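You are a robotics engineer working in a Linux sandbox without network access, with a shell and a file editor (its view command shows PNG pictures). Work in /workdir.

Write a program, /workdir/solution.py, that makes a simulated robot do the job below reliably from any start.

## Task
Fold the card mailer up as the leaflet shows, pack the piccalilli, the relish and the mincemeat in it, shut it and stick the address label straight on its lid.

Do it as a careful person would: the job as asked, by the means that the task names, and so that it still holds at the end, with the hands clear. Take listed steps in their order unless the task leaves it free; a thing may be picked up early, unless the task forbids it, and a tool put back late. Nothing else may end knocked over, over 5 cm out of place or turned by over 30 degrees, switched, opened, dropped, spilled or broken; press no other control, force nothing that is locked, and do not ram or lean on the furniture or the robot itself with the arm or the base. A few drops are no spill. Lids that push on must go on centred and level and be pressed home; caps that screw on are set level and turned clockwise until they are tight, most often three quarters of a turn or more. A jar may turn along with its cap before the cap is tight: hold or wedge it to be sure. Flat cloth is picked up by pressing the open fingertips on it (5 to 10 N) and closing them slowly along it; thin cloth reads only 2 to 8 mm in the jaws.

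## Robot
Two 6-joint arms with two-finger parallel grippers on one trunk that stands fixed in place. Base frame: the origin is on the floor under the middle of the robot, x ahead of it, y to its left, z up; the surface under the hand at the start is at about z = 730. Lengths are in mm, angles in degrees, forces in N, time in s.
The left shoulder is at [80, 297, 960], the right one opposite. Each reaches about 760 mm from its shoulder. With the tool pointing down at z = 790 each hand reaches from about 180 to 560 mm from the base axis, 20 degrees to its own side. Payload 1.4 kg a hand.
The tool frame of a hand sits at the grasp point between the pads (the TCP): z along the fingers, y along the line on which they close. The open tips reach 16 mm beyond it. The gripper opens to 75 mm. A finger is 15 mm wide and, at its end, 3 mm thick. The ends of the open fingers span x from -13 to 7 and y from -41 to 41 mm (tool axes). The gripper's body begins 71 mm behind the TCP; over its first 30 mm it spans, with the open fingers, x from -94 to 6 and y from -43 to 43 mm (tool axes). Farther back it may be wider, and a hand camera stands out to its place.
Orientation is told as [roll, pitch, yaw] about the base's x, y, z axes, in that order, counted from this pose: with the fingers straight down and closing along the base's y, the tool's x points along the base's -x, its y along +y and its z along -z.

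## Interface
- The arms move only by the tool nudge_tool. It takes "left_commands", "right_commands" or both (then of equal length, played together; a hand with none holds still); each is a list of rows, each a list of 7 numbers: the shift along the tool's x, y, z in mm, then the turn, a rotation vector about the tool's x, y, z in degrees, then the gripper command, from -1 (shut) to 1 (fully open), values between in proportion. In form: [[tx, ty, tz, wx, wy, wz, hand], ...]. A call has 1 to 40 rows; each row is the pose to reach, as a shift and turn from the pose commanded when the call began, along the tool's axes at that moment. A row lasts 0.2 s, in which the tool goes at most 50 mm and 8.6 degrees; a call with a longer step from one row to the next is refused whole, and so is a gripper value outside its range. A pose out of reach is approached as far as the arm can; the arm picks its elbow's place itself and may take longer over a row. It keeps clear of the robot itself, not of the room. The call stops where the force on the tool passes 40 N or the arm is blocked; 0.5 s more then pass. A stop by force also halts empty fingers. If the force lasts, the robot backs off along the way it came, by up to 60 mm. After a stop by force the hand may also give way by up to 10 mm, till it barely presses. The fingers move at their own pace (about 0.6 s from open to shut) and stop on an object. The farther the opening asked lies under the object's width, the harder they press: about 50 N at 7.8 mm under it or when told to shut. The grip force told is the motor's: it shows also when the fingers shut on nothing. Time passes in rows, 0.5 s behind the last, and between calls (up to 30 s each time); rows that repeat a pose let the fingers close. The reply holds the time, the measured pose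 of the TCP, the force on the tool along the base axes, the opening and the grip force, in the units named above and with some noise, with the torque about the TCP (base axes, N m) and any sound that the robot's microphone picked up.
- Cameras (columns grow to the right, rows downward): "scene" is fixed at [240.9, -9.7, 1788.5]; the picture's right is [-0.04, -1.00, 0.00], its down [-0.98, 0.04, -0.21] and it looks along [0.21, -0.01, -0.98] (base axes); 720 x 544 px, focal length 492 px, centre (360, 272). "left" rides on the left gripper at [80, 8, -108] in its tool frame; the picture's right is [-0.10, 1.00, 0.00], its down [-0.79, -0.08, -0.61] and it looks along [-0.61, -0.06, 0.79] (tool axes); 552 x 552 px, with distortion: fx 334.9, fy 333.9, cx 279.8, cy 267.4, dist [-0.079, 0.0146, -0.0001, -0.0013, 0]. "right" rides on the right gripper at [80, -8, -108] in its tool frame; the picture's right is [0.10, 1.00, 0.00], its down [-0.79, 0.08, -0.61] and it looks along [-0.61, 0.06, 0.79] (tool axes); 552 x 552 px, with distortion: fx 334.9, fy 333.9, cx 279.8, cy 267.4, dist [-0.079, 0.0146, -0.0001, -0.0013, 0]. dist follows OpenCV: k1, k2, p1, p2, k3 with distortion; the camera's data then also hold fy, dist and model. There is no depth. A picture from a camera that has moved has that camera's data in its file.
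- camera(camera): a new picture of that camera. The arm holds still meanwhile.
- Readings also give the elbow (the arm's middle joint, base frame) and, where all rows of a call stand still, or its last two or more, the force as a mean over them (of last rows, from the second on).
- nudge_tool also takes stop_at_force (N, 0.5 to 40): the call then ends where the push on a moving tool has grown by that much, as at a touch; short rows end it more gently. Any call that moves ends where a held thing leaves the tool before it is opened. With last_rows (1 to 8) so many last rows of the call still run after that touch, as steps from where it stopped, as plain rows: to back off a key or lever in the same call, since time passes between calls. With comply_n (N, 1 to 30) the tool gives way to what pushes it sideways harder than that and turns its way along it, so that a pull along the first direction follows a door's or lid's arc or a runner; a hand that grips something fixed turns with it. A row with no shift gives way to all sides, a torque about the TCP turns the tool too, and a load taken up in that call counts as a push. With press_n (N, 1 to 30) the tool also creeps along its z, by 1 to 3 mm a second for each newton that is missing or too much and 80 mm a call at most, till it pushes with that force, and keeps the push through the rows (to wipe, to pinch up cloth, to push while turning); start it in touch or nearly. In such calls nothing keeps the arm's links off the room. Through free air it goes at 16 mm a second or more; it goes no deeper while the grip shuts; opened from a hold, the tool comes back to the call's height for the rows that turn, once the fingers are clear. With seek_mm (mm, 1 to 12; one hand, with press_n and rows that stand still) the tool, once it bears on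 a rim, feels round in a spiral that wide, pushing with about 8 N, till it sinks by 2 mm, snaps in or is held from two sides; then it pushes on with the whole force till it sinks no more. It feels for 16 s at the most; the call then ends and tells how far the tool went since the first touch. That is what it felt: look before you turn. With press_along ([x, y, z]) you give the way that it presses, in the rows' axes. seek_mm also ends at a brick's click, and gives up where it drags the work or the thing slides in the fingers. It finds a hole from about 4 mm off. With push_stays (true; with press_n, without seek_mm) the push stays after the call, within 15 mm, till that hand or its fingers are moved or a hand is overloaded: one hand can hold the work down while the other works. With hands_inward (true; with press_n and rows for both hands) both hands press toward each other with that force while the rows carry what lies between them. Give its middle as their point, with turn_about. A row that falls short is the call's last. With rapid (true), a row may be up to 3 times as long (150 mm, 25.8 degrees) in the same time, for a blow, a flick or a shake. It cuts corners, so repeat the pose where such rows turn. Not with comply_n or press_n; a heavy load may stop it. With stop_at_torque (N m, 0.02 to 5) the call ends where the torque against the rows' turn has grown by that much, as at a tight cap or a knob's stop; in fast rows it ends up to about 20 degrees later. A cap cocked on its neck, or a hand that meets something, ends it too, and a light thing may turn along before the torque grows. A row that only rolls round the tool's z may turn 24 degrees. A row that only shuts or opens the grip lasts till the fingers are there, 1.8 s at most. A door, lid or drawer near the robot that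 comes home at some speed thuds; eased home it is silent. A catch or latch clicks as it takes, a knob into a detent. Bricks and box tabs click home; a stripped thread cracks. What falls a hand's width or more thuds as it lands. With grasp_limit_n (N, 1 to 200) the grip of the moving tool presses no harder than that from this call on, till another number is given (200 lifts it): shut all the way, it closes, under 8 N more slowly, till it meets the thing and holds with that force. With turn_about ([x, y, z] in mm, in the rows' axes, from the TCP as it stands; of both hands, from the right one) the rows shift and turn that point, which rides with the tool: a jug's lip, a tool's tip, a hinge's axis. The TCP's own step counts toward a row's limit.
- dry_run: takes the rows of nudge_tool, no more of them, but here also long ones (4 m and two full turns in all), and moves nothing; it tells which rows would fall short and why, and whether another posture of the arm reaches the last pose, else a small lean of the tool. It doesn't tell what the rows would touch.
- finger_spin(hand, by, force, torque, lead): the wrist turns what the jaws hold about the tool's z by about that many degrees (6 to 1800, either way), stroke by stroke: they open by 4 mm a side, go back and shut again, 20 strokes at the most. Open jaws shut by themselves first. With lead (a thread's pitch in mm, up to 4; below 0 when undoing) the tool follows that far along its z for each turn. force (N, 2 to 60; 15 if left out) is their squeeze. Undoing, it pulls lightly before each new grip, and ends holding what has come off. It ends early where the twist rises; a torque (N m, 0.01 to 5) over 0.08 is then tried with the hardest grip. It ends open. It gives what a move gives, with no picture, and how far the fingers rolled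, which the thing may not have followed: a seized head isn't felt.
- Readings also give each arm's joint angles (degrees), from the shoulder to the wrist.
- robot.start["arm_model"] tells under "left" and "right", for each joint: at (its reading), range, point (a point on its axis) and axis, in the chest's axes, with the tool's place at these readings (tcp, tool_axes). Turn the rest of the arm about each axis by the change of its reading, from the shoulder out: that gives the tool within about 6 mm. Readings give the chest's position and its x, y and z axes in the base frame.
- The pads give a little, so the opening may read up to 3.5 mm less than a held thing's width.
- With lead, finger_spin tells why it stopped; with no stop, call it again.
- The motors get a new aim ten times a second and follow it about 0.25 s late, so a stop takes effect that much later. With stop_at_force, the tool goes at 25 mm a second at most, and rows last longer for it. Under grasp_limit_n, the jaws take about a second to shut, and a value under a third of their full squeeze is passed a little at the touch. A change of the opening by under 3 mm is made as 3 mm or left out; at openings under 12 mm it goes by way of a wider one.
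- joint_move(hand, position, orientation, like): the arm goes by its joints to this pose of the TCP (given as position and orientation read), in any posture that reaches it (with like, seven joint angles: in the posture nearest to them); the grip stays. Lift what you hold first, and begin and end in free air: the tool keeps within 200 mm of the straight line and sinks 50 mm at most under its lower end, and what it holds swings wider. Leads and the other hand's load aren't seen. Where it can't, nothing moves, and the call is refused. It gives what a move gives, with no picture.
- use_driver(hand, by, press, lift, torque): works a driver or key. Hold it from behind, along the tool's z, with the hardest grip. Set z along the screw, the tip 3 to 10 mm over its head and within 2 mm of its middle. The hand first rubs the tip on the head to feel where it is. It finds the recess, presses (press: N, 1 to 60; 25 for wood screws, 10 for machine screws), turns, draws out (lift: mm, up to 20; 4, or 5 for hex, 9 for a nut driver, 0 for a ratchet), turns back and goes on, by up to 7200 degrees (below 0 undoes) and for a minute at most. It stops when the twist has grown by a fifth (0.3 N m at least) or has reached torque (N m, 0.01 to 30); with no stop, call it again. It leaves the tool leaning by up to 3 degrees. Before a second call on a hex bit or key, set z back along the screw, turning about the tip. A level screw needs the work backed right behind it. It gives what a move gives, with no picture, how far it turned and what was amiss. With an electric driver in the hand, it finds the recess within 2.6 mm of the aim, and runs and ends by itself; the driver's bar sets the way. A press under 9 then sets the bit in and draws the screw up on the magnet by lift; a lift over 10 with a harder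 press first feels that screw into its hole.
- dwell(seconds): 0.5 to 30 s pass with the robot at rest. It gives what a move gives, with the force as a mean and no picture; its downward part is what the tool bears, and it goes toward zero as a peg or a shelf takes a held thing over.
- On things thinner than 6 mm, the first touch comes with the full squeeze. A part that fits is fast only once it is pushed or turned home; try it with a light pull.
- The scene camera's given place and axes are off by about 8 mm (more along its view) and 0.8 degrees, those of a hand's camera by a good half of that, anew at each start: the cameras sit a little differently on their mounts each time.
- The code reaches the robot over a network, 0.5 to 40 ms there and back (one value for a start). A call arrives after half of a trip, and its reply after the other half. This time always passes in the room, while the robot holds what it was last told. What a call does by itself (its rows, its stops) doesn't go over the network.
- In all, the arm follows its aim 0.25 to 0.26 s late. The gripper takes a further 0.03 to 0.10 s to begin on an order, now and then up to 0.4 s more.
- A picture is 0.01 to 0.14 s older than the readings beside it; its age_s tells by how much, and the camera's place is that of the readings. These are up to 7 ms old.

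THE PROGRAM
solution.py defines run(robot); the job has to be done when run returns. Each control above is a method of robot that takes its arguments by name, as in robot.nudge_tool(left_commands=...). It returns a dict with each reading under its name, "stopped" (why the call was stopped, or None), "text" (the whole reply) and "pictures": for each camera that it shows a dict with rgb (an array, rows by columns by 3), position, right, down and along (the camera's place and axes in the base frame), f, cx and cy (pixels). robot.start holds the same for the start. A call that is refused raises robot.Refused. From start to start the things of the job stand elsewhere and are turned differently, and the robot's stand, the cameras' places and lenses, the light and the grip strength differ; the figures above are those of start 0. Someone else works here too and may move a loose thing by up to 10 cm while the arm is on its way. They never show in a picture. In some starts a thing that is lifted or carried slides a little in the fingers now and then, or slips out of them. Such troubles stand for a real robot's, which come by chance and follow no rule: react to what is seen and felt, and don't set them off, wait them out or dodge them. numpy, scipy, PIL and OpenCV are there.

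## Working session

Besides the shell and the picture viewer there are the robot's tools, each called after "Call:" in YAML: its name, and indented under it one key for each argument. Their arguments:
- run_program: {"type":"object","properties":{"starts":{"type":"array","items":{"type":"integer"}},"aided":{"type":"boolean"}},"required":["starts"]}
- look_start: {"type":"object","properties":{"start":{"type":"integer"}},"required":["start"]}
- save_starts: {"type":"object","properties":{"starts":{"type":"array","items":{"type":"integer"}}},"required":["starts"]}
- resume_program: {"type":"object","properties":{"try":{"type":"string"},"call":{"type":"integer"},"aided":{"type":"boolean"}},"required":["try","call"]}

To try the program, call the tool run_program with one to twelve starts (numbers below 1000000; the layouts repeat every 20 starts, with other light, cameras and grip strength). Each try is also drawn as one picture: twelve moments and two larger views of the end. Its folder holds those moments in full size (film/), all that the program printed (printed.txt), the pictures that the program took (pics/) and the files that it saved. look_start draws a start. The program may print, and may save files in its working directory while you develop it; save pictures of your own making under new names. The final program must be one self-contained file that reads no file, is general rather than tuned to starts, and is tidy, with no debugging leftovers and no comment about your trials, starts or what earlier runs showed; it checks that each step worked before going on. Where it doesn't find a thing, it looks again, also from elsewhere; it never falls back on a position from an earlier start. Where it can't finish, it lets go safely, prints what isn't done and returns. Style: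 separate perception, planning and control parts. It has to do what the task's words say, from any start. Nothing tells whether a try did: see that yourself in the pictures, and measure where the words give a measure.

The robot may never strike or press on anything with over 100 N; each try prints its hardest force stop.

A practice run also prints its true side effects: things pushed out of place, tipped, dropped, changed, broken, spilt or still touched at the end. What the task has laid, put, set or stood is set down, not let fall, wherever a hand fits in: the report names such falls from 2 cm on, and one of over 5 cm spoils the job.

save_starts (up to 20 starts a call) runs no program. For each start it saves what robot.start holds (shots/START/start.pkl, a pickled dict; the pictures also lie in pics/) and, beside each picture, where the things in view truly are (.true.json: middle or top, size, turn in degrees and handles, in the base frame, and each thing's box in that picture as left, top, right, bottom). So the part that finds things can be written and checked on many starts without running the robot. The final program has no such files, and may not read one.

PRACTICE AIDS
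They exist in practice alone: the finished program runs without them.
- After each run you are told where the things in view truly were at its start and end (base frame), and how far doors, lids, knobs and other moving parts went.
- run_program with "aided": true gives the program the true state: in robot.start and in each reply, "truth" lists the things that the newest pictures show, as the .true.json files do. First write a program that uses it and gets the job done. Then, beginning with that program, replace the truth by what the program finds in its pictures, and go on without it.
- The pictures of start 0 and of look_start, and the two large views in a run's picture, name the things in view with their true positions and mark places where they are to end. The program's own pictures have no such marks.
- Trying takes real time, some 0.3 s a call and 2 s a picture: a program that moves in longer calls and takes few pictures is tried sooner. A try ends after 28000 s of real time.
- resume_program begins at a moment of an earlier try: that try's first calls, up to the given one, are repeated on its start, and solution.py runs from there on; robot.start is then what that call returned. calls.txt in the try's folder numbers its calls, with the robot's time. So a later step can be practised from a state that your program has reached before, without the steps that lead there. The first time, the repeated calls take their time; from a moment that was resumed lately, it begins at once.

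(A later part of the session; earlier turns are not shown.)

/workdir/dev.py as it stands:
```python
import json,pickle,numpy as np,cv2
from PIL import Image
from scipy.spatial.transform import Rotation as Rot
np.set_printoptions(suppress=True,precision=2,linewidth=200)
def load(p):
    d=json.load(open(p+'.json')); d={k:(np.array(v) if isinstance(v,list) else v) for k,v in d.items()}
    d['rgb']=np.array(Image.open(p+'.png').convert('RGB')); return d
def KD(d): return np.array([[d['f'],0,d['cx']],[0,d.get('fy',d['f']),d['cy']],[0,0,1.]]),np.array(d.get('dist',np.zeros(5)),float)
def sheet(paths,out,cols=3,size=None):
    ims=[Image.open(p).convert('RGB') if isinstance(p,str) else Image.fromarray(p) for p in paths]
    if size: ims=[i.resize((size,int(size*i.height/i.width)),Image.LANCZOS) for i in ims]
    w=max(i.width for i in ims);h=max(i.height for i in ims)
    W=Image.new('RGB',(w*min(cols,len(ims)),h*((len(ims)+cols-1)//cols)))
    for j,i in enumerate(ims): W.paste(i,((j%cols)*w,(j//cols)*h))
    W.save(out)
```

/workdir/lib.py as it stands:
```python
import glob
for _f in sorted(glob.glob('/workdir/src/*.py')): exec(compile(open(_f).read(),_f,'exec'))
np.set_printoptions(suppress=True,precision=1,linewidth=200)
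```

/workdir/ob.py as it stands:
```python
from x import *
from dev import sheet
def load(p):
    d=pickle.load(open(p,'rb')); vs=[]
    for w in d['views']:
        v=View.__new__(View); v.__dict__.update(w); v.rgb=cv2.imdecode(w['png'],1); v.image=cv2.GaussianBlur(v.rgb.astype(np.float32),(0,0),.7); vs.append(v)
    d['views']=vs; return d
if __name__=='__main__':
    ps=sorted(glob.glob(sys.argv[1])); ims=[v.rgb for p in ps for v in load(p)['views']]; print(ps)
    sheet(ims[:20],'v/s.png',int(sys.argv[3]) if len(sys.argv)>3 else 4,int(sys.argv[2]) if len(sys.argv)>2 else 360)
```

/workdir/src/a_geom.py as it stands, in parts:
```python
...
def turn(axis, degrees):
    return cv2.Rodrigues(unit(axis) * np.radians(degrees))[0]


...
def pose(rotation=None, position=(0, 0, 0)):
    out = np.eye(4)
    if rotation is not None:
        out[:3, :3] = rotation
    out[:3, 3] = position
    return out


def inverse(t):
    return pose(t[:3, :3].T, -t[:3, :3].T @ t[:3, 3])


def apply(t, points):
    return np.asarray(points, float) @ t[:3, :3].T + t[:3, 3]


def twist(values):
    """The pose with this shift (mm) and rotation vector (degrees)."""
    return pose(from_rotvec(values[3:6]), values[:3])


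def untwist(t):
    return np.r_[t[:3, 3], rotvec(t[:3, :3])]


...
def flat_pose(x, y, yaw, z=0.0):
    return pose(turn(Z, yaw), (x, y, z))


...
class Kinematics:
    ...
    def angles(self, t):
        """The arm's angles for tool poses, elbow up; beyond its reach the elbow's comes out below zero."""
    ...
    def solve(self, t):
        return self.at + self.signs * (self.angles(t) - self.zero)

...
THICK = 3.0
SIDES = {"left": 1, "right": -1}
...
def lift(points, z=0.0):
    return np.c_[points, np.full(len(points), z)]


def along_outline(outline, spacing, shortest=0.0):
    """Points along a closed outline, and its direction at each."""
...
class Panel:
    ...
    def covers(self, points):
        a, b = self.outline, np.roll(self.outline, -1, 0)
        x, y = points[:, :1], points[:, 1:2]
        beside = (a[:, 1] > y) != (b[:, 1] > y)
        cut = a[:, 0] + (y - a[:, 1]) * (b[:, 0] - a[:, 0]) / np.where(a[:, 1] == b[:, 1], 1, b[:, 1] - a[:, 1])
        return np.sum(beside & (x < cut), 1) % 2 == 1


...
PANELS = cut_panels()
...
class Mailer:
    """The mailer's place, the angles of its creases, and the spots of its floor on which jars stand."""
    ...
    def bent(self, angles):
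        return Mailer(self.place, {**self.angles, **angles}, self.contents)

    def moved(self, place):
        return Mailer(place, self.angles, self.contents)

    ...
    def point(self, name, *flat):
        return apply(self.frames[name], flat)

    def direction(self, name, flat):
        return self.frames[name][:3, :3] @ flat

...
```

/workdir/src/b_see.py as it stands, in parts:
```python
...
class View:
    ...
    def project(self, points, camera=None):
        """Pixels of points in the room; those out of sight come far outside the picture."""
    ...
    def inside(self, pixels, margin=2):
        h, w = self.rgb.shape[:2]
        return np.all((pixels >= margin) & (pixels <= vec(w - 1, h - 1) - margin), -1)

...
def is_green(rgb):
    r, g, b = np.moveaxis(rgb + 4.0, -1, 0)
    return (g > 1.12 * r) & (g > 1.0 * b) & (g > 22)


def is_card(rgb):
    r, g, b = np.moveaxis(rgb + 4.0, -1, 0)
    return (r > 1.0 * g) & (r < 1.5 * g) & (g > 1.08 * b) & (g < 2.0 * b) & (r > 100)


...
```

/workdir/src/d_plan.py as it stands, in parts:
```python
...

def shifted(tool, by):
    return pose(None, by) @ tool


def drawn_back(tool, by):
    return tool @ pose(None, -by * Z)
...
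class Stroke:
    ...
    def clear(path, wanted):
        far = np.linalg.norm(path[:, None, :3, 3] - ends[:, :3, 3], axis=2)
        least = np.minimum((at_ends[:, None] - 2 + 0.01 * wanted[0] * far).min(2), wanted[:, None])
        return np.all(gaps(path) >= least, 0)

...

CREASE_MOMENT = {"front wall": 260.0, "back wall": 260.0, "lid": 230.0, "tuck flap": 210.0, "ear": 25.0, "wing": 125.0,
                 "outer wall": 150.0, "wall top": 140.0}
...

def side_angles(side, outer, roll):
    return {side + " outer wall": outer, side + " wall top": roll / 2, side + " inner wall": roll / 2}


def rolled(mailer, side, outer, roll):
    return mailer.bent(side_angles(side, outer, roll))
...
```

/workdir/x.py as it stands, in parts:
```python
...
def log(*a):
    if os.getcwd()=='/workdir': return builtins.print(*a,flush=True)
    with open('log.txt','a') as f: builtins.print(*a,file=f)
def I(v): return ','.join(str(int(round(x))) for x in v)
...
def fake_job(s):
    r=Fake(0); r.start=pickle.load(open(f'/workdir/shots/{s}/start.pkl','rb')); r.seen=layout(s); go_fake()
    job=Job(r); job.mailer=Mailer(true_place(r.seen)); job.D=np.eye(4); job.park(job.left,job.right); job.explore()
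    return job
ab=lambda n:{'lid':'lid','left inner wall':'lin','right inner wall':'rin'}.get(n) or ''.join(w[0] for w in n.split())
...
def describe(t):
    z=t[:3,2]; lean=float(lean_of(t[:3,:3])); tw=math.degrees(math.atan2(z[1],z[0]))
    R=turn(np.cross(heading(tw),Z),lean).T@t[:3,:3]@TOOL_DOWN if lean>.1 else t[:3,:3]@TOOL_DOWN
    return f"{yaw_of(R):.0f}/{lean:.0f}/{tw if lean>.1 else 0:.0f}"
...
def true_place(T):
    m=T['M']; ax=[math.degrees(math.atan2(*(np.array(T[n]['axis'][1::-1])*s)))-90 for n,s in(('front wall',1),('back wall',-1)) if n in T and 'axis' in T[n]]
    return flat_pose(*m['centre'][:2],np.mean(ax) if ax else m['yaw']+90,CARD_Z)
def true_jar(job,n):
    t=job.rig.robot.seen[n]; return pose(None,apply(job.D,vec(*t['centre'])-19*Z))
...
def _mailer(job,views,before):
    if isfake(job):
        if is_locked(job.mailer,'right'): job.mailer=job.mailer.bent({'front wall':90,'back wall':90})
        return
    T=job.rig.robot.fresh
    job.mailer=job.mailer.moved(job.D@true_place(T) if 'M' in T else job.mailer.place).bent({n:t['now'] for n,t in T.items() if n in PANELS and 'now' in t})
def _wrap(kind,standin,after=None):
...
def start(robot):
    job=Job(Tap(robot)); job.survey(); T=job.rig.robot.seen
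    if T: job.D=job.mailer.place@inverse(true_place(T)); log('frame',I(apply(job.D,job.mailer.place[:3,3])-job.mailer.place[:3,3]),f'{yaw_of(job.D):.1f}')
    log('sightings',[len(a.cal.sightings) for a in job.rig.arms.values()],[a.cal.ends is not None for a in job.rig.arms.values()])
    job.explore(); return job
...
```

View /workdir/v/s.png

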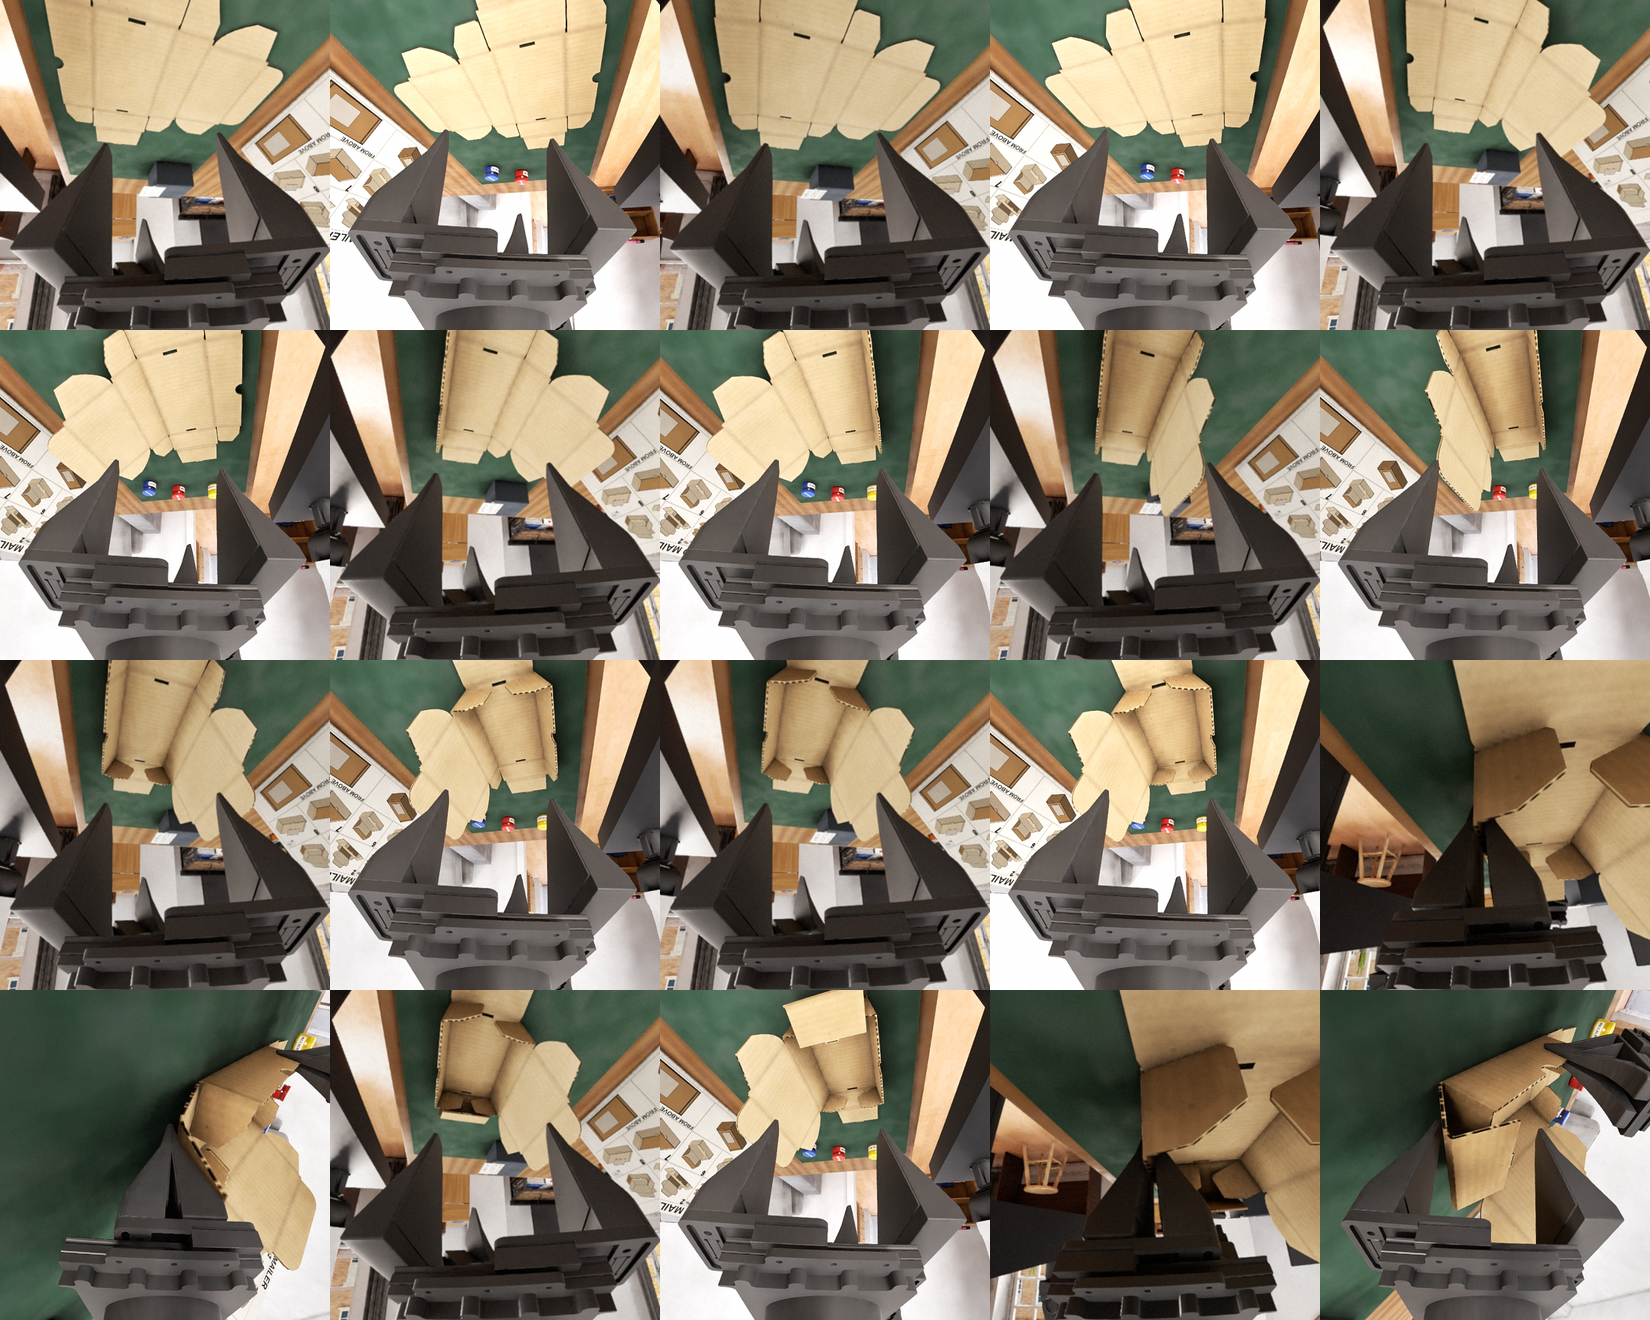

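```bash
cd /workdir && python - <<'E'
from ob import *
d=load('runs/078_start7/mailer0216.pkl')
for k,v in d['fresh'].items(): print(k,{a:b for a,b in v.items() if a not in('name','box','size','yaw','tilt','foot_top_z','shut','open')})
d=load('runs/078_start7/mailer0129.pkl'); print(list(d['fresh']))
E
for r in 065 066 067 068 069; do echo == $r; grep -E "roll|squeeze|rub|click|released|pressed" runs/${r}_start2/log.txt | cut -c1-140 | head -34; done 2>/dev/null | tail -62
```

```text
M {'centre': [359.0, 14.0, 741.0]}
piccalilli {'centre': [330.0, 373.0, 758.0]}
inside {'top': [363.0, 14.0, 743.0]}
relish {'centre': [448.0, 358.0, 758.0]}
mincemeat {'centre': [534.0, 308.0, 758.0]}
address label {'centre': [474.0, -317.0, 814.0]}
right wall top {'centre': [363.0, -129.0, 763.0], 'moves': 'turns', 'axis': [-1.0, -0.03, 0.02], 'pivot': [363.0, -127.0, 760.0], 'now': 25.4, 'shut_open': [90.0, 0.0]}
left front ear {'centre': [325.0, 107.0, 768.0], 'handles': [[341.0, 114.0, 764.0]], 'moves': 'turns', 'axis': [0.03, 0.0, -1.0], 'pivot': [304.0, 99.0, 769.0], 'now': 70.9, 'shut_open': [90.0, 0.0]}
right inner wall {'centre': [364.0, -144.0, 787.0], 'handles': [[365.0, -153.0, 803.0]], 'moves': 'turns', 'axis': [-1.0, -0.03, 0.02], 'pivot': [363.0, -131.0, 765.0], 'now': 13.6, 'shut_open': [90.0, 0.0]}
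right outer wall {'centre': [362.0, -102.0, 751.0], 'moves': 'turns', 'axis': [-1.0, -0.03, 0.02], 'pivot': [361.0, -77.0, 741.0], 'now': 20.9, 'shut_open': [90.0, 0.0]}
right front ear {'centre': [331.0, -81.0, 768.0], 'handles': [[347.0, -85.0, 764.0]], 'moves': 'turns', 'axis': [-0.03, 0.0, 1.0], 'pivot': [309.0, -75.0, 769.0], 'now': 73.5, 'shut_open': [90.0, 0.0]}
front wall {'centre': [306.0, 12.0, 768.0], 'moves': 'turns', 'axis': [-0.03, 1.0, 0.0], 'pivot': [307.0, 12.0, 742.0], 'now': 87.4, 'shut_open': [90.0, 0.0]}
left outer wall {'centre': [355.0, 131.0, 742.0], 'moves': 'turns', 'axis': [1.0, 0.03, -0.02], 'pivot': [356.0, 104.0, 741.0], 'now': 1.0, 'shut_open': [90.0, 0.0]}
right back ear {'centre': [403.0, -73.0, 773.0], 'handles': [[386.0, -73.0, 777.0]], 'moves': 'turns', 'axis': [-0.43, -0.01, -0.9], 'pivot': [424.0, -72.0, 765.0], 'now': 89.6, 'shut_open': [90.0, 0.0]}
left back ear {'centre': [398.0, 103.0, 773.0], 'handles': [[381.0, 102.0, 777.0]], 'moves': 'turns', 'axis': [0.43, 0.01, 0.9], 'pivot': [419.0, 103.0, 765.0], 'now': 89.3, 'shut_open': [90.0, 0.0]}
left wall top {'centre': [354.0, 161.0, 742.0], 'moves': 'turns', 'axis': [1.0, 0.03, -0.02], 'pivot': [354.0, 157.0, 742.0], 'now': 1.1, 'shut_open': [90.0, 0.0]}
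['M', 'piccalilli', 'inside', 'relish', 'mincemeat', 'address label', 'right front ear', 'left front ear', 'right lid wing', 'left lid wing', 'right back ear', 'right outer wall', 'right wall top', 'left back ear', 'left outer wall', 'left wall top']
released t=536 r -39,-89,73 m 5,6,2 F 0,-1,0 w30 riw=109
pressed t=546 r -15,-75,54 m -1,9,-1 F 0,-1,-17 w5 M[360,-21,740] rbe=106 rfe=89 riw=74 row=59 rwt=46
roll t=604 l -19,135,14 m 3,1,-1 F 0,0,0 w24 y-90 lfe=92 riw=63
roll t=605 l -21,133,19 m 1,-1,-3 F 0,0,1 w44 
roll t=606 l -26,127,25 m -4,1,-4 F 0,0,0 w56 M[386,-51,741]
roll t=608 l -28,106,22 m -6,1,-6 F 1,-1,0 w52 
roll t=609 l -30,102,17 m -8,4,-10 F 0,0,0 w41 
roll t=610 l -33,103,13 m -11,8,-13 F 0,1,1 w34 
roll t=612 l -35,103,14 m -13,8,-9 F 0,0,-2 w28 lfe=91
roll t=613 l -32,99,11 m -10,4,-7 F 0,0,-2 w21 
roll t=614 l -34,102,3 m -12,7,-7 F 1,0,-2 w13 fw=67 lfe=84
squeeze t=616 l -32,97,3 m -10,2,-7 F 0,1,-1 w2 M[387,-49,741] lfe=90 riw=64 rwt=26
released t=621 l -52,95,66 m -2,0,-3 F 0,0,1 w30 
pressed t=631 l -5,88,39 m 9,3,-17 F -4,1,-7 w4 M[387,-50,740] lfe=91
== 067
roll t=510 r -17,-138,13 m 5,-4,-2 F -1,1,0 w24 M[359,-24,741] y-91 t1 fw=91 rbe=88 riw=2 row=52 rwt=2
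roll t=511 r -23,-139,15 m -2,-5,-7 F 0,1,1 w44 t0 fw=90 row=73
roll t=512 r -24,-131,23 m -2,-5,-6 F 0,2,0 w56 M[359,-25,740] rbe=89 row=89
roll t=514 r -30,-114,23 m -9,-8,-5 F 1,6,-5 w52 rbe=93 rfe=96 riw=10 row=91 rwt=36
roll t=515 r -29,-99,25 m -7,-2,-2 F 1,3,-5 w42 rfe=97 riw=9 rwt=80
roll t=516 r -27,-95,28 m -5,0,2 F 1,1,-8 w34 rbe=92 rfe=90 riw=23 row=90 rwt=90
roll t=518 r -26,-95,23 m -4,1,0 F 1,0,-6 w27 riw=54 rwt=92
roll t=519 r -26,-95,22 m -4,1,0 F 1,0,-5 w20 rbe=90 rfe=89 riw=68 rwt=93
SAVED rolled 067_start2 199
rolled -26,-82,23 F 1,0,-5 w 20.0 5.3 [89.5, 92.7, 68.2] 160.9
== 068
   call 216 nudge_tool heard: click
== 069
roll t=513 r -28,-141,9 m -6,-5,-8 F 0,1,1 w28 riw=2 row=52 rwt=3
roll t=514 r -20,-149,22 m 2,-7,-8 F 0,1,2 w54 M[358,-17,740] fw=90 row=74 rwt=2
roll t=515 r -19,-144,34 m 3,-6,-4 F 0,2,0 w72 rbe=89 riw=3 row=85 rwt=4
roll t=517 r -24,-121,32 m -2,-3,-1 F 0,2,-1 w72 rbe=90 rfe=90 riw=12 row=90 rwt=14
roll t=518 r -24,-106,22 m -2,-3,-1 F 0,3,-4 w72 riw=13 rwt=38
roll t=520 r -26,-98,12 m -4,-2,-2 F 0,1,-4 w62 riw=12 rwt=82
roll t=521 r -26,-95,13 m -4,0,0 F 1,1,-7 w50 riw=21 rwt=93
roll t=522 r -24,-94,13 m -2,1,1 F 1,0,-5 w36 riw=44 rwt=96
roll t=524 r -24,-93,13 m -2,2,2 F 1,0,-4 w23 rbe=89 rfe=89 riw=63 row=89 rwt=97
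SAVED rolled 069_start2 200
squeeze t=526 r -24,-100,12 m -2,0,1 F 1,0,-2 w9 M[359,-18,741] t1 fw=91 rbe=90 rfe=90 riw=109 row=90 rwt=71
   call 203 nudge_tool heard: click
rub t=531 r -27,-108,6 m -6,-8,-5 F 0,0,-2 w10 M[357,-26,740] y-92 t0 fw=90 rbe=89 riw=100 rwt=80
released t=533 r -39,-103,72 m 5,1,0 F -1,-1,2 w30 rfe=89 riw=99
pressed t=541 r -17,-85,55 m -3,0,-2 F 0,0,-15 w5 riw=84 rwt=95
roll t=595 l -24,140,6 m -2,4,-11 F 0,1,2 w28 M[367,-117,742] y-91 t1 liw=4 low=49 lwt=4
roll t=597 l -23,147,20 m -1,5,-10 F 0,0,2 w54 M[367,-117,743] low=74 rwt=94
roll t=598 l -21,140,32 m 1,2,-6 F 0,0,1 w72 M[367,-118,741] t0 liw=3 low=88
roll t=599 l -22,118,34 m 0,0,1 F 0,-2,-1 w72 M[367,-118,740] liw=13 low=90 lwt=16
roll t=601 l -22,103,24 m 0,0,1 F 0,-2,-2 w72 lwt=38
roll t=602 l -21,94,15 m 1,-2,1 F 0,1,-2 w62 liw=12 lwt=76
roll t=603 l -21,94,11 m 1,-1,-2 F 0,0,-3 w50 y-90 liw=15 lwt=99
roll t=605 l -21,94,14 m 1,-1,2 F 0,0,-3 w35 lfe=91 liw=40
roll t=606 l -21,93,15 m 1,-2,4 F 0,0,-4 w23 lfe=90 liw=59
SAVED rolled 069_start2 243
squeeze t=608 l -22,95,14 m 0,-5,3 F 0,1,-1 w19 M[367,-118,741] lbe=89 lfe=89 liw=73 low=89 lwt=90
rub t=613 l -22,102,17 m 0,2,6 F 0,0,-8 w12 M[366,-115,740] liw=103 lwt=71 rbe=89 riw=87 rwt=93
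rub t=619 l -23,108,17 m -1,8,6 F 0,-1,-8 w9 M[367,-110,741] t1 lbe=90 lfe=90 liw=107 low=90 lwt=74 rfe=89 riw=88 rwt=92
rub t=622 l -25,108,17 m -3,8,6 F 0,-1,-8 w9 M[366,-109,741] y-89 liw=106
rub t=625 l -25,108,17 m -3,8,6 F 0,-1,-8 w9 M[366,-110,741]
rub t=628 l -25,109,17 m -3,9,6 F 0,-2,-8 w9 M[365,-110,741] t0
released t=630 l -30,102,73 m 3,-2,-2 F 0,0,1 w30 y-90 lbe=89 liw=103 lwt=76 rwt=93
   call 261 nudge_tool heard: click
pressed t=638 l -17,76,42 m -3,-3,-13 F 0,2,-11 w5 M[366,-111,740] lfe=89 liw=84 lwt=95 rwt=92
```

```bash
cd /workdir && grep -A9 "STEP fold the right wall #201" runs/078_start7/log.txt | cut -c1-130; grep -B1 -A8 "took" runs/069_start2/log.txt | head -12| cut -c1-130; grep -A22 "STEP fold the back wall" runs/078_start7/log.txt | cut -c1-100; python - <<'E'
from ob import *
for p in sorted(glob.glob('runs/078_start7/mailer*')):
    T=load(p)['fresh']; print(p[-8:-4],[(n[6],round(math.degrees(math.asin(min(1,abs(T[n]['axis'][2])))) if abs(T[n]['axis'][2])<.7 else math.degrees(math.acos(math.hypot(*T[n]['axis'][:2]))))) for n in ('right front ear','right back ear') if n in T],end=' ')
E
```

```text
STEP fold the right wall #201 t=541 real=674 cpu=26
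   plan l 55 |-90/24/-90 |-20/22/120 -20/22/120 |-3/52/83 -0/20/-0 |-40/12/20
  took t=549 l -50,57,20 m 2,-3,1 F 0,0,0 w2 M357,9,741 bw=72 fw=89
  carry t=550 l -50,57,20 m 2,-3,1 F 0,0,0 w2 
   s t=559 r 60,-56,78 m 0,-1,-4 F 0,0,0 w0 M358,11,741 y-89 bw=57 lid=-2
  carry t=562 l -52,65,16 m -1,5,-3 F 0,-1,2 w2 M355,18,759 t9 fw=84 low=4
  carry t=572 l -50,61,21 m 1,1,2 F 0,-1,-6 w3 M359,14,741 y-88 t1 fw=87 rfe=74 rin=14 row=21 rwt=25
 SEE M359,14,741 y-88 t1 fw=87 lbe=89 lfe=71 rbe=90 rfe=74 rin=14 row=21 rwt=25 
   roll t=574 r -25,-138,10 m -3,-2,-7 F 0,0,2 w28 M361,15,741 t0 fw=89 rfe=86 row=54 rwt=9
   roll t=575 r -20,-146,26 m 2,-4,-4 F 0,1,0 w54 M360,15,741 rfe=88 row=72 rwt=10
   push r 0 100/12/60
took t=488 l -49,46,21 m 3,-2,2 F 0,0,0 w2 M[358,-31,741] y-93 t1 bw=70 fw=89 lbe=90 lfe=92 rfe=89
carry t=502 l -52,54,14 m -1,5,-6 F 0,0,2 w2 M[355,-21,758] y-92 t8 bw=84 fw=86 low=4 rbe=88
carry t=511 l -51,58,21 m 1,10,2 F 0,-4,-10 w2 M[357,-17,740] y-91 t0 fw=91 riw=9 row=28 rwt=10
observe -0.6 M[357, -17, 740] y-91 t0 fw=91 lbe=90 lfe=92 rbe=88 rfe=89 riw=9 row=28 rwt=10
roll t=513 r -28,-141,9 m -6,-5,-8 F 0,1,1 w28 riw=2 row=52 rwt=3
roll t=514 r -20,-149,22 m 2,-7,-8 F 0,1,2 w54 M[358,-17,740] fw=90 row=74 rwt=2
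roll t=515 r -19,-144,34 m 3,-6,-4 F 0,2,0 w72 rbe=89 riw=3 row=85 rwt=4
roll t=517 r -24,-121,32 m -2,-3,-1 F 0,2,-1 w72 rbe=90 rfe=90 riw=12 row=90 rwt=14
roll t=518 r -24,-106,22 m -2,-3,-1 F 0,3,-4 w72 riw=13 rwt=38
--
   push l 0 40/0/0
STEP fold the back wall #129 t=338 real=381 cpu=12
   plan l 47 |-0/10/-150 |20/45/80 80/45/60 |-20/58/100 0/12/100
  hold t=353 l -2,181,3 m -2,1,1 F 0,0,-28 w0 
   s t=358 r 21,-76,151 m -8,-1,-9 F -1,-1,2 w60 M358,14,743 t1 lid=6
   s t=360 r -14,-75,147 m 0,0,0 F -2,0,1 w60 M358,14,740 t0
   s t=361 r -50,-76,127 m 1,-1,2 F -1,0,-1 w60 
  set t=367 r -50,-76,127 m 0,-1,2 F 1,2,-4 w60 
  off t=371 r 128,-112,190 m 4,1,4 F -1,0,0 w60 
   s t=379 r 74,-58,69 m 0,4,5 F -1,-1,0 w0 bw=77
   s t=381 r 52,-64,58 m -7,-2,-9 F 0,-1,1 w0 M357,14,740 bw=94
   s t=382 r 38,-65,69 m -3,-3,2 F 0,0,0 w0 bw=105
   s t=383 r 28,-64,58 m 2,-2,-4 F -1,0,0 w0 bw=116
   s t=384 r 7,-59,54 m -2,3,0 F -1,-1,0 w0 bw=131 lid=2
  set t=401 r -5,-60,40 m -2,2,-1 F -2,-1,-6 w0 bw=144 lbe=-17 lid=9 rbe=-17
 SEE M354,8,741 y-90 t0 lbe=-6 rbe=-6 
STEP fold the right ears #155 t=419 real=496 cpu=15
   plan l 36 |-90/20/-60 |-60/12/20 -60/32/80 |-0/22/140 -60/32/80
  hold t=430 l -4,24,3 m -4,-1,1 F 0,0,-17 w0 M354,8,740 bw=85 fw=80 lbe=-6
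   s t=441 r -36,-87,15 m -5,-10,-8 F 0,2,2 w44 fw=76 rbe=-6 rfe=109
   s t=442 r -34,-56,29 m 6,9,8 F -1,0,1 w44 bw=84 fw=67 rfe=146
  set t=446 r -39,-59,28 m 0,6,7 F -1,0,-1 w44 fw=66 rfe=150
  off t=448 r -33,-104,70 m 4,3,1 F -1,-1,0 w44 fw=67 rfe=86
   s t=462 r 31,-78,19 m -1,-4,-4 F 1,1,1 w44 bw=72 rbe=118
0080 [('f', 0), ('b', 0)] 0094 [('f', 13), ('b', 0)] 0108 [('f', 10), ('b', 41)] 0129 [('f', 81), ('b', 41)] 0155 [('f', 80), ('b', 85)] 0178 [('f', 67), ('b', 69)] 0201 [('f', 68), ('b', 71)] 0216 [('f', 88), ('b', 65)] 0261 [('f', 81), ('b', 68)] 0275 [('f', 90), ('b', 65)] 0312 [('f', 76), ('b', 73)] 
```

```bash
cd /workdir && cat > t.py <<'E'
import x
from x import *
out=[]
lib.trace_plan=lambda arm,cost,*p: out.append(f'{cost:.0f}({describe(p[0][0])})')
x.log=lib.print=lambda *a: out.append('['+' '.join(map(str,a)).strip()[-70:]+']')
for s,dx in ((10,0),(19,0),(14,0),(1,42),(16,42),(1,58),(16,58),(15,0),(0,0),(4,35)):
    job=fake_job(s); job.jars={}; job.mailer=job.mailer.moved(shifted(job.mailer.place,dx*X)); out.clear()
    for f,a in ((job.raise_front_edge,{'front wall':10}),(job.raise_lid,{'back wall':42}),(job.fold_front_wall,{'front wall':80})):
        try: f()
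        except Trouble as e: out.append(str(e))
        job.mailer=job.mailer.bent(a); out.append('|')
    print(s,I(job.mailer.place[:2,3]),*out)
E
python t.py
```

```text
10 391,-155 | 37(-120/20/-60) | 14(0/20/-90) |
19 349,-146 | 35(-120/20/-60) | 21(0/30/-90) |
14 351,-105 | 35(-120/20/-60) | 18(-30/30/-90) |
1 332,-125 [PLATFORM gap right 2] | 36(-90/30/-60) | 23(0/30/-90) |
16 327,-53 [PLATFORM gap right 3] [PLATFORM gap right 3] | 35(-90/30/-60) | 21(0/20/-90) |
1 348,-125 | 35(-120/20/-60) | 20(0/30/-60) |
16 343,-53 | 28(-120/20/0) | 15(0/20/-90) |
15 401,23 | 36(60/30/-30) | 15(0/20/-90) |
0 388,18 | 36(60/30/-30) | 16(-0/20/-60) |
4 343,-75 | 28(-120/20/0) | 16(0/20/-90) |
```

```bash
cd /workdir && cat > src/b_see2.py <<'E'


# ----------------------------------------------------------------------
# Seeing how the mailer lies and how far it is folded
# ----------------------------------------------------------------------

NAMES = list(PANELS)


def hangs_on(name, other):
    return name is not None and (name == other or hangs_on(PANELS[name].parent, other))


def panel_edges():
    """Points along all cuts and creases: their panels, places, directions, outward directions, and which are creases."""
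    found = []
    for index, (name, panel) in enumerate(PANELS.items()):
        points, tangents = along_outline(panel.outline, 5.0, 5.0)
        outward = tangents[:, ::-1] * (1, -1)
        outward *= np.where(panel.covers(points + 0.3 * outward), -1, 1)[:, None]

        def on_crease(child):
            return (np.abs((points - child.hinge[:2]) @ child.outward[:2]) < 1) & child.covers(points + child.outward[:2])

        free = ~np.any([on_crease(child) & (child.parent == name) for child in PANELS.values()], 0)
        found.append([part[free] for part in (np.full(len(points), index), lift(points, -THICK / 2), lift(tangents),
                                              lift(outward), on_crease(panel) & (index > 0))])
    return [np.concatenate(part) for part in zip(*found)]


def panel_chart():
    cells = np.mgrid[-260:260, -260:260].reshape(2, -1).T + 0.5
    return np.max([(index + 1) * panel.covers(cells) for index, panel in enumerate(PANELS.values())], 0).reshape(520, 520) - 1


class Sight:
    """A picture of the mailer, ready to be compared with a model of it."""

    EDGES, CHART = panel_edges(), panel_chart()
    PARENTS = np.array([NAMES.index(panel.parent or "base") for panel in PANELS.values()])

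    def __init__(self, view, mailer):
        self.view, self.shift = view, np.zeros(3)
        logs = np.log(view.image + 10)
        green, card = is_green(view.image), is_card(view.image)
        warmth, redness = logs[..., 0] - logs[..., 2], logs[..., 0] - logs[..., 1]
        hue = redness / np.maximum(warmth, 0.05)
        sample = card & (cv2.resize(self.shape(mailer), card.shape[::-1]) > 0)
        usual = np.median(hue[sample]) if sample.any() else 0.3
        brown = (warmth > 0.22) & (redness > 0) & (hue < 0.65)
        green &= redness < -0.15
        self.layers = np.dstack([logs, np.float32(brown) - np.float32(green)])
        evidence = np.float32(brown & (hue < usual + 0.1)) - np.float32(green)
        self.evidence = cv2.resize(evidence, None, fx=1 / 3, fy=1 / 3, interpolation=cv2.INTER_AREA)

    def shape(self, mailer):
        shape = np.zeros(np.array(self.view.rgb.shape[:2]) // 3, np.uint8)
        corners = [apply(mailer.frames[name], lift(panel.outline, -THICK / 2)) for name, panel in PANELS.items()]
        pixels = (self.view.project(np.vstack(corners) + self.shift) - 1) / 3
        for part in np.split(pixels, np.cumsum([len(c) for c in corners])[:-1]):
            if part.min() > -3000:
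                cv2.fillPoly(shape, [np.round(part * 16).astype(np.int32)], 1, shift=4)
        return shape

    def depths(self, frames, eye, points):
        """How far along the line of sight to each point, as a share of it, each panel is met."""
        starts = np.einsum("kj,kji->ki", eye - frames[:, :3, 3], frames[:, :3, :3])
        rays = (points - eye) @ frames[:, :3, :3]
        share = -(starts[:, 2:] + THICK / 2) / np.where(rays[..., 2] == 0, 1e-9, rays[..., 2])
        cells = np.clip(starts[:, None, :2] + share[..., None] * rays[..., :2] + 260, 0, 519).astype(int)
        return np.where((self.CHART[cells[..., 0], cells[..., 1]] == np.arange(len(frames))[:, None]) & (share > 0), share, np.inf)

    def edges(self, mailer):
        """The model's edges in view: their panels, points, directions along and across, and which have card behind them."""
        frames, eye = np.array(list(mailer.frames.values())), self.view.pose[:3, 3] - self.shift
        owner, *flat, crease = self.EDGES
        points, along, outward = (np.einsum("nij,nj->ni", frames[owner, :3, :3], v) for v in flat)
        points += frames[owner, :3, 3]
        normal, beside, rays = frames[owner, :3, 2], frames[self.PARENTS[owner], :3, 2], points - eye
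        outward = np.where(crease[:, None], outward - normal - beside, outward)
        across = np.cross(rays, along)
        across *= (np.sign(np.sum(across * outward, 1)) / np.linalg.norm(across, axis=1))[:, None]
        bulge = np.where(crease, np.minimum(np.sum(across * outward, 1), 1), np.abs(np.sum(across * normal, 1)))
        points += across * (bulge * THICK / 2)[:, None]
        ridge = (np.sum(normal * beside, 1) < 0.8) & (np.maximum(np.sum(rays * normal, 1), np.sum(rays * beside, 1)) > 0)
        met = self.depths(frames, eye, points + across).min(0)
        seen = (ridge | ~crease) & (met > 1.012)
        return owner[seen], points[seen], along[seen], across[seen], np.isfinite(met[seen])

    def match(self, mailer, reach):
        """The model's edges, with how far off the picture's edge lies at each and how well it agrees."""
        owner, points, along, across, backed = self.edges(mailer)
        pixels, ahead, aside = self.view.project(np.array([points, points + along, points + across]) + self.shift)
        ahead, aside = ahead - pixels, aside - pixels
        scale = np.maximum(np.linalg.norm(aside, axis=1), 1e-3)
        steps = np.arange(-reach - 3, reach + 4)
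        lines = pixels[:, None] + steps[:, None] * (aside / scale[:, None])[:, None]
        layers = sum(self.view.sample(lines + by * ahead[:, None], self.layers) for by in (-2.3, 0, 2.3)) / 3
        rise = np.linalg.norm(layers[:, 2:, :3] - layers[:, :-2, :3], axis=2)
        a, b, c = rise[:, 1:-3], rise[:, 2:-2], rise[:, 3:-1]
        inner, outer = layers[:, :-6, 3], layers[:, 6:, 3]
        fitting = np.where(backed[:, None], 0.6 * (outer > 0.3), np.interp(outer, (-1, 0, 1), (1, 0.5, 0.3)))
        merit = np.clip(b / 0.2 - 0.15, 0, 1) * ((b >= a) & (b > c) & (inner > 0.3)) * fitting
        merit *= 1 - 0.5 * (steps[3:-3] / reach) ** 2
        rows, at = np.arange(len(points)), merit.argmax(1)
        a, b, c = a[rows, at], b[rows, at], c[rows, at]
        off = (at - reach + np.clip(0.5 * (a - c) / np.minimum(a - 2 * b + c, -1e-6), -0.5, 0.5)) / scale
        known = self.view.inside(pixels, 4) & (np.abs(layers[:, reach:reach + 7, 3]).max(1) > 0.5)
        return [part[known] for part in (owner, points, across, off, merit[rows, at])]

    def score(self, mailer, reach=2):
        return np.sum(self.match(mailer, reach)[-1] - 0.25) + 0.12 * np.sum(self.evidence * self.shape(mailer))


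class MailerFit:
    """Fits the mailer's place and the angles of its creases to pictures."""

    MOVES = np.array([[hangs_on(name, other) for other in NAMES[1:]] for name in NAMES])

    def __init__(self, views, mailer):
        self.sights = [Sight(view, mailer) for view in views]

    def score(self, mailer, reach=2):
        return sum(sight.score(mailer, reach) for sight in self.sights)

    def refine(self, start, reaches=(10, 7, 5, 3, 3)):
        """The model nearby whose edges lie best on those of the pictures."""
        spread = np.r_[12, 12, 4, np.full(len(NAMES) - 1, 5.0), np.full(3 * len(self.sights), 0.7)]
        mailer, x = start, np.zeros(len(spread))
        x[len(NAMES) + 2:] = np.ravel([sight.shift for sight in self.sights])
        for reach in reaches:
            pivots = np.array([mailer.place[:3, 3]] + [mailer.point(name, *PANELS[name].hinge) for name in NAMES[1:]])
            axes = np.radians([Z] + [mailer.direction(name, PANELS[name].axis) for name in NAMES[1:]])
            parts = []
            for index, sight in enumerate(self.sights):
                owner, points, across, off, merit = sight.match(mailer, reach)
                turning = np.einsum("nkj,nj->nk", np.cross(axes, points[:, None] - pivots), across)
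                turning[:, 1:] *= self.MOVES[owner]
                parts.append((np.c_[across[:, :2], turning, np.kron(np.eye(len(self.sights))[index], across)], off, merit))
            slopes, off, merit = (np.concatenate(part) for part in zip(*parts))
            step = np.zeros(len(x))
            for width in np.geomspace(reach, reach / 4, 4):
                weight = 0.2 * merit / (1 + ((off - slopes @ step) / width) ** 2) ** 2
                step = np.linalg.solve(slopes.T * weight @ slopes + np.diag(spread ** -2), slopes.T * weight @ off - x / spread ** 2)
            x += step
            mailer = Mailer(shifted(start.place @ flat_pose(0, 0, x[2]), (*x[:2], 0)),
                            {name: start.angles[name] + more for name, more in zip(NAMES[1:], x[3:])}, start.contents)
            for sight, shift in zip(self.sights, x[len(NAMES) + 2:].reshape(-1, 3)):
                sight.shift = shift.copy()
        return mailer

    def best(self, mailer, rivals, count=2):
        """The mailer, or one of its rivals if that fits clearly better."""
        shifts, top = [sight.shift for sight in self.sights], self.score(mailer) + 2
        for rival in sorted(rivals, key=lambda rival: -self.score(rival, 4))[:count]:
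            rival = self.refine(rival)
            if self.score(rival) > top:
                mailer, shifts, top = rival, [sight.shift for sight in self.sights], self.score(rival)
            for sight, shift in zip(self.sights, shifts):
                sight.shift = shift
        return mailer

    def displaced(self, mailer):
        """The places, up to a hand's length away, at which the mailer would cover most card and least of the board."""
        cloud = mailer.cloud()[::6] - mailer.place[:3, 3]
        spots = mailer.place[:3, 3] + lift(np.mgrid[-108:109:12, -108:109:12].reshape(2, -1).T)
        found = []
        for yaw in range(-24, 25, 8):
            points = spots[:, None] + cloud @ turn(Z, yaw).T
            votes = sum(sight.view.sample((sight.view.project(points) - 1) / 3, sight.evidence) for sight in self.sights)
            found.append(mailer.moved(pose(turn(Z, yaw) @ mailer.place[:3, :3], spots[votes.sum(1).argmax()])))
        return found

    def find(self, guesses):
        """The model that fits best, from these guesses and from all that differ from them by one fold."""
        mailer = self.best(self.refine(guesses[0]), guesses[1:])
        mailer = self.best(mailer, self.displaced(mailer))
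        for folds in other_folds(mailer):
            mailer = self.best(mailer, [mailer.bent(angles) for angles in folds], 1)
        return self.refine(mailer, (3, 3))


def side_angles(side, outer, roll):
    return {side + " outer wall": outer, side + " wall top": roll / 2, side + " inner wall": roll / 2}


def other_folds(mailer):
    """For each crease, the angles that it might have."""
    ranges = {"back wall": range(0, 97, 4), "front wall": range(0, 97, 8), "lid": range(-44, 96, 4),
              "tuck flap": range(-10, 111, 8)}
    for side in SIDES:
        ranges.update({f"{side} {part}": range(-10, 131, 9) for part in ("lid wing", "front ear", "back ear")})
    rolls = [(outer, roll) for outer in range(0, 91, 10) for roll in range(0, 2 * outer + 21, 20) if roll <= 180]
    return ([[{name: angle} for angle in angles] for name, angles in ranges.items()]
            + [[side_angles(side, *roll) for roll in rolls] for side in SIDES])
E
python - <<'E'
s=open('/workdir/src/d_plan.py').read()
s=s.replace('''def side_angles(side, outer, roll):
    return {side + " outer wall": outer, side + " wall top": roll / 2, side + " inner wall": roll / 2}


''','').replace('''def shifted(tool, by):
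    return pose(None, by) @ tool


''','')
open('/workdir/src/d_plan.py','w').write(s)
s=open('/workdir/src/a_geom.py').read()
s=s.replace('''def twist(values):''','''def shifted(t, by):
    return pose(None, by) @ t


def twist(values):''')
open('/workdir/src/a_geom.py','w').write(s)
s=open('/workdir/x.py').read()
s=s.replace('''def true_jar(''','''def true_angles(T):
    A={n:t['now'] for n,t in T.items() if n in PANELS and 'now' in t}
    R=true_place(T)[:3,:3] if 'M' in T else np.eye(3)
    for s,k in SIDES.items():
        for e,g in (('front',-1),('back',1)):
            if f'{s} {e} ear' in A: a=k*np.array(T[f'{s} {e} ear']['axis'])@R; A.setdefault(e+' wall',math.degrees(math.atan2(g*a[2],a[0])))
    for s,k in SIDES.items():
        if s+' lid wing' in A and 'back wall' in A: a=k*np.array(T[s+' lid wing']['axis'])@R; A.setdefault('lid',(math.degrees(math.atan2(a[2],a[0]))+60)%360-60-A['back wall'])
    return A
def true_jar(''').replace(".bent({n:t['now'] for n,t in T.items() if n in PANELS and 'now' in t})",".bent(true_angles(T))")
open('/workdir/x.py','w').write(s)
E
cat > fm.py <<'E'
from ob import *
def draw(fit,m,h=330):
    out=[]
    for s in fit.sights:
        im=cv2.resize(s.view.rgb,None,fx=2,fy=2,interpolation=cv2.INTER_CUBIC)
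        o,p,a,off,mer=s.match(m,2)
        for q,k in zip(s.view.project(p+s.shift)*2+.5,mer): cv2.circle(im,tuple(np.round(q*8).astype(int).tolist()),14,(0,60,255) if k>.25 else (255,0,0),-1,cv2.LINE_AA,3)
        out.append(im[:2*h])
    return out
def one(p):
    d=load(p); t0=time.time(); fit=MailerFit(d['views'],d['mailer']); m=fit.find([d['mailer'],d['args'][0]]); T=d['fresh']; A=true_angles(T)
    e=untwist(inverse(d['D']@true_place(T))@m.place)[[0,1,5]].round(1) if 'M' in T else None
    print(p[5:-4].replace('_start','/').replace('mailer',''),e,f'sc{fit.score(m):.0f}',' '.join(f"{ab(n)}={m.angles[n]:.0f}"+(f"/{A[n]:.0f}" if n in A else '?') for n in NAMES[1:] if abs(m.angles[n]-A.get(n,d['mailer'].angles[n]))>4),f'{time.time()-t0:.1f}s',flush=True)
    return draw(fit,m)
if __name__=='__main__':
    ims=[i for g in sys.argv[1:] for p in sorted(glob.glob(g)) for i in one(p)]
    sheet(ims[-6:],'v/s.png',2,800)
E
export OMP_NUM_THREADS=1 OPENBLAS_NUM_THREADS=1; python fm.py 'runs/078_start1[260]/mailer*' 'runs/078_start7/mailer*'
```

```text
078/10/0104 [0.6 1.7 0.4] sc1480  1.6s
078/10/0114 [ 0.9  0.9 -0.2] sc1684  1.6s
078/12/0111 [-0.4 -0.  -0. ] sc2088  1.6s
078/12/0125 [-1.   0.6  0.1] sc1895  1.6s
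078/12/0145 [-0.9  0.3  0.3] sc1652  1.7s
078/12/0157 [ 0.3  0.1 -0.1] sc1580  1.8s
078/12/0167 [ 0.4 -0.4 -0. ] sc1603  1.9s
078/16/0090 [-0.4  0.9 -0.5] sc1976  1.8s
078/16/0101 [-0.1  0.8 -0.5] sc2027 rlw=-8? 1.9s
078/7/0080 [-0.3 -0.2 -0.5] sc1943  1.9s
078/7/0094 [-0.6 -0.6  0.1] sc2059  1.7s
078/7/0108 [-1.2  0.3  0.1] sc1913  1.7s
078/7/0129 [-0.4  0.2  0.2] sc1705  1.9s
078/7/0155 [-0.5  0.3 -0.1] sc1359  1.9s
078/7/0178 [-0.3  0.4 -0.2] sc1601  2.1s
078/7/0201 [-1.4 -0.3 -0.2] sc1548  2.2s
078/7/0216 [-0.2 -5.8 -0.3] sc2157 lid=48? tf=85? low=7/1 lwt=-4/1 rfe=44/74 row=31/21 rwt=10/25 2.1s
078/7/0261 [ 0.4 -0.2 -0.3] sc1509 rfe=62/86 rwt=52/33 rin=55/74 1.9s
078/7/0275 [ 0.8 -0.3 -0.3] sc1991 lid=58? tf=64? lfe=46/72 low=80/0 lwt=10/1 lin=10? rlw=-10? rwt=53/33 rin=55/74 1.9s
078/7/0312 [-0.8 -0.3 -0.2] sc1479 low=5? rfe=55/86 rbe=93/98 rwt=40/3 rin=40/74 1.8s
```

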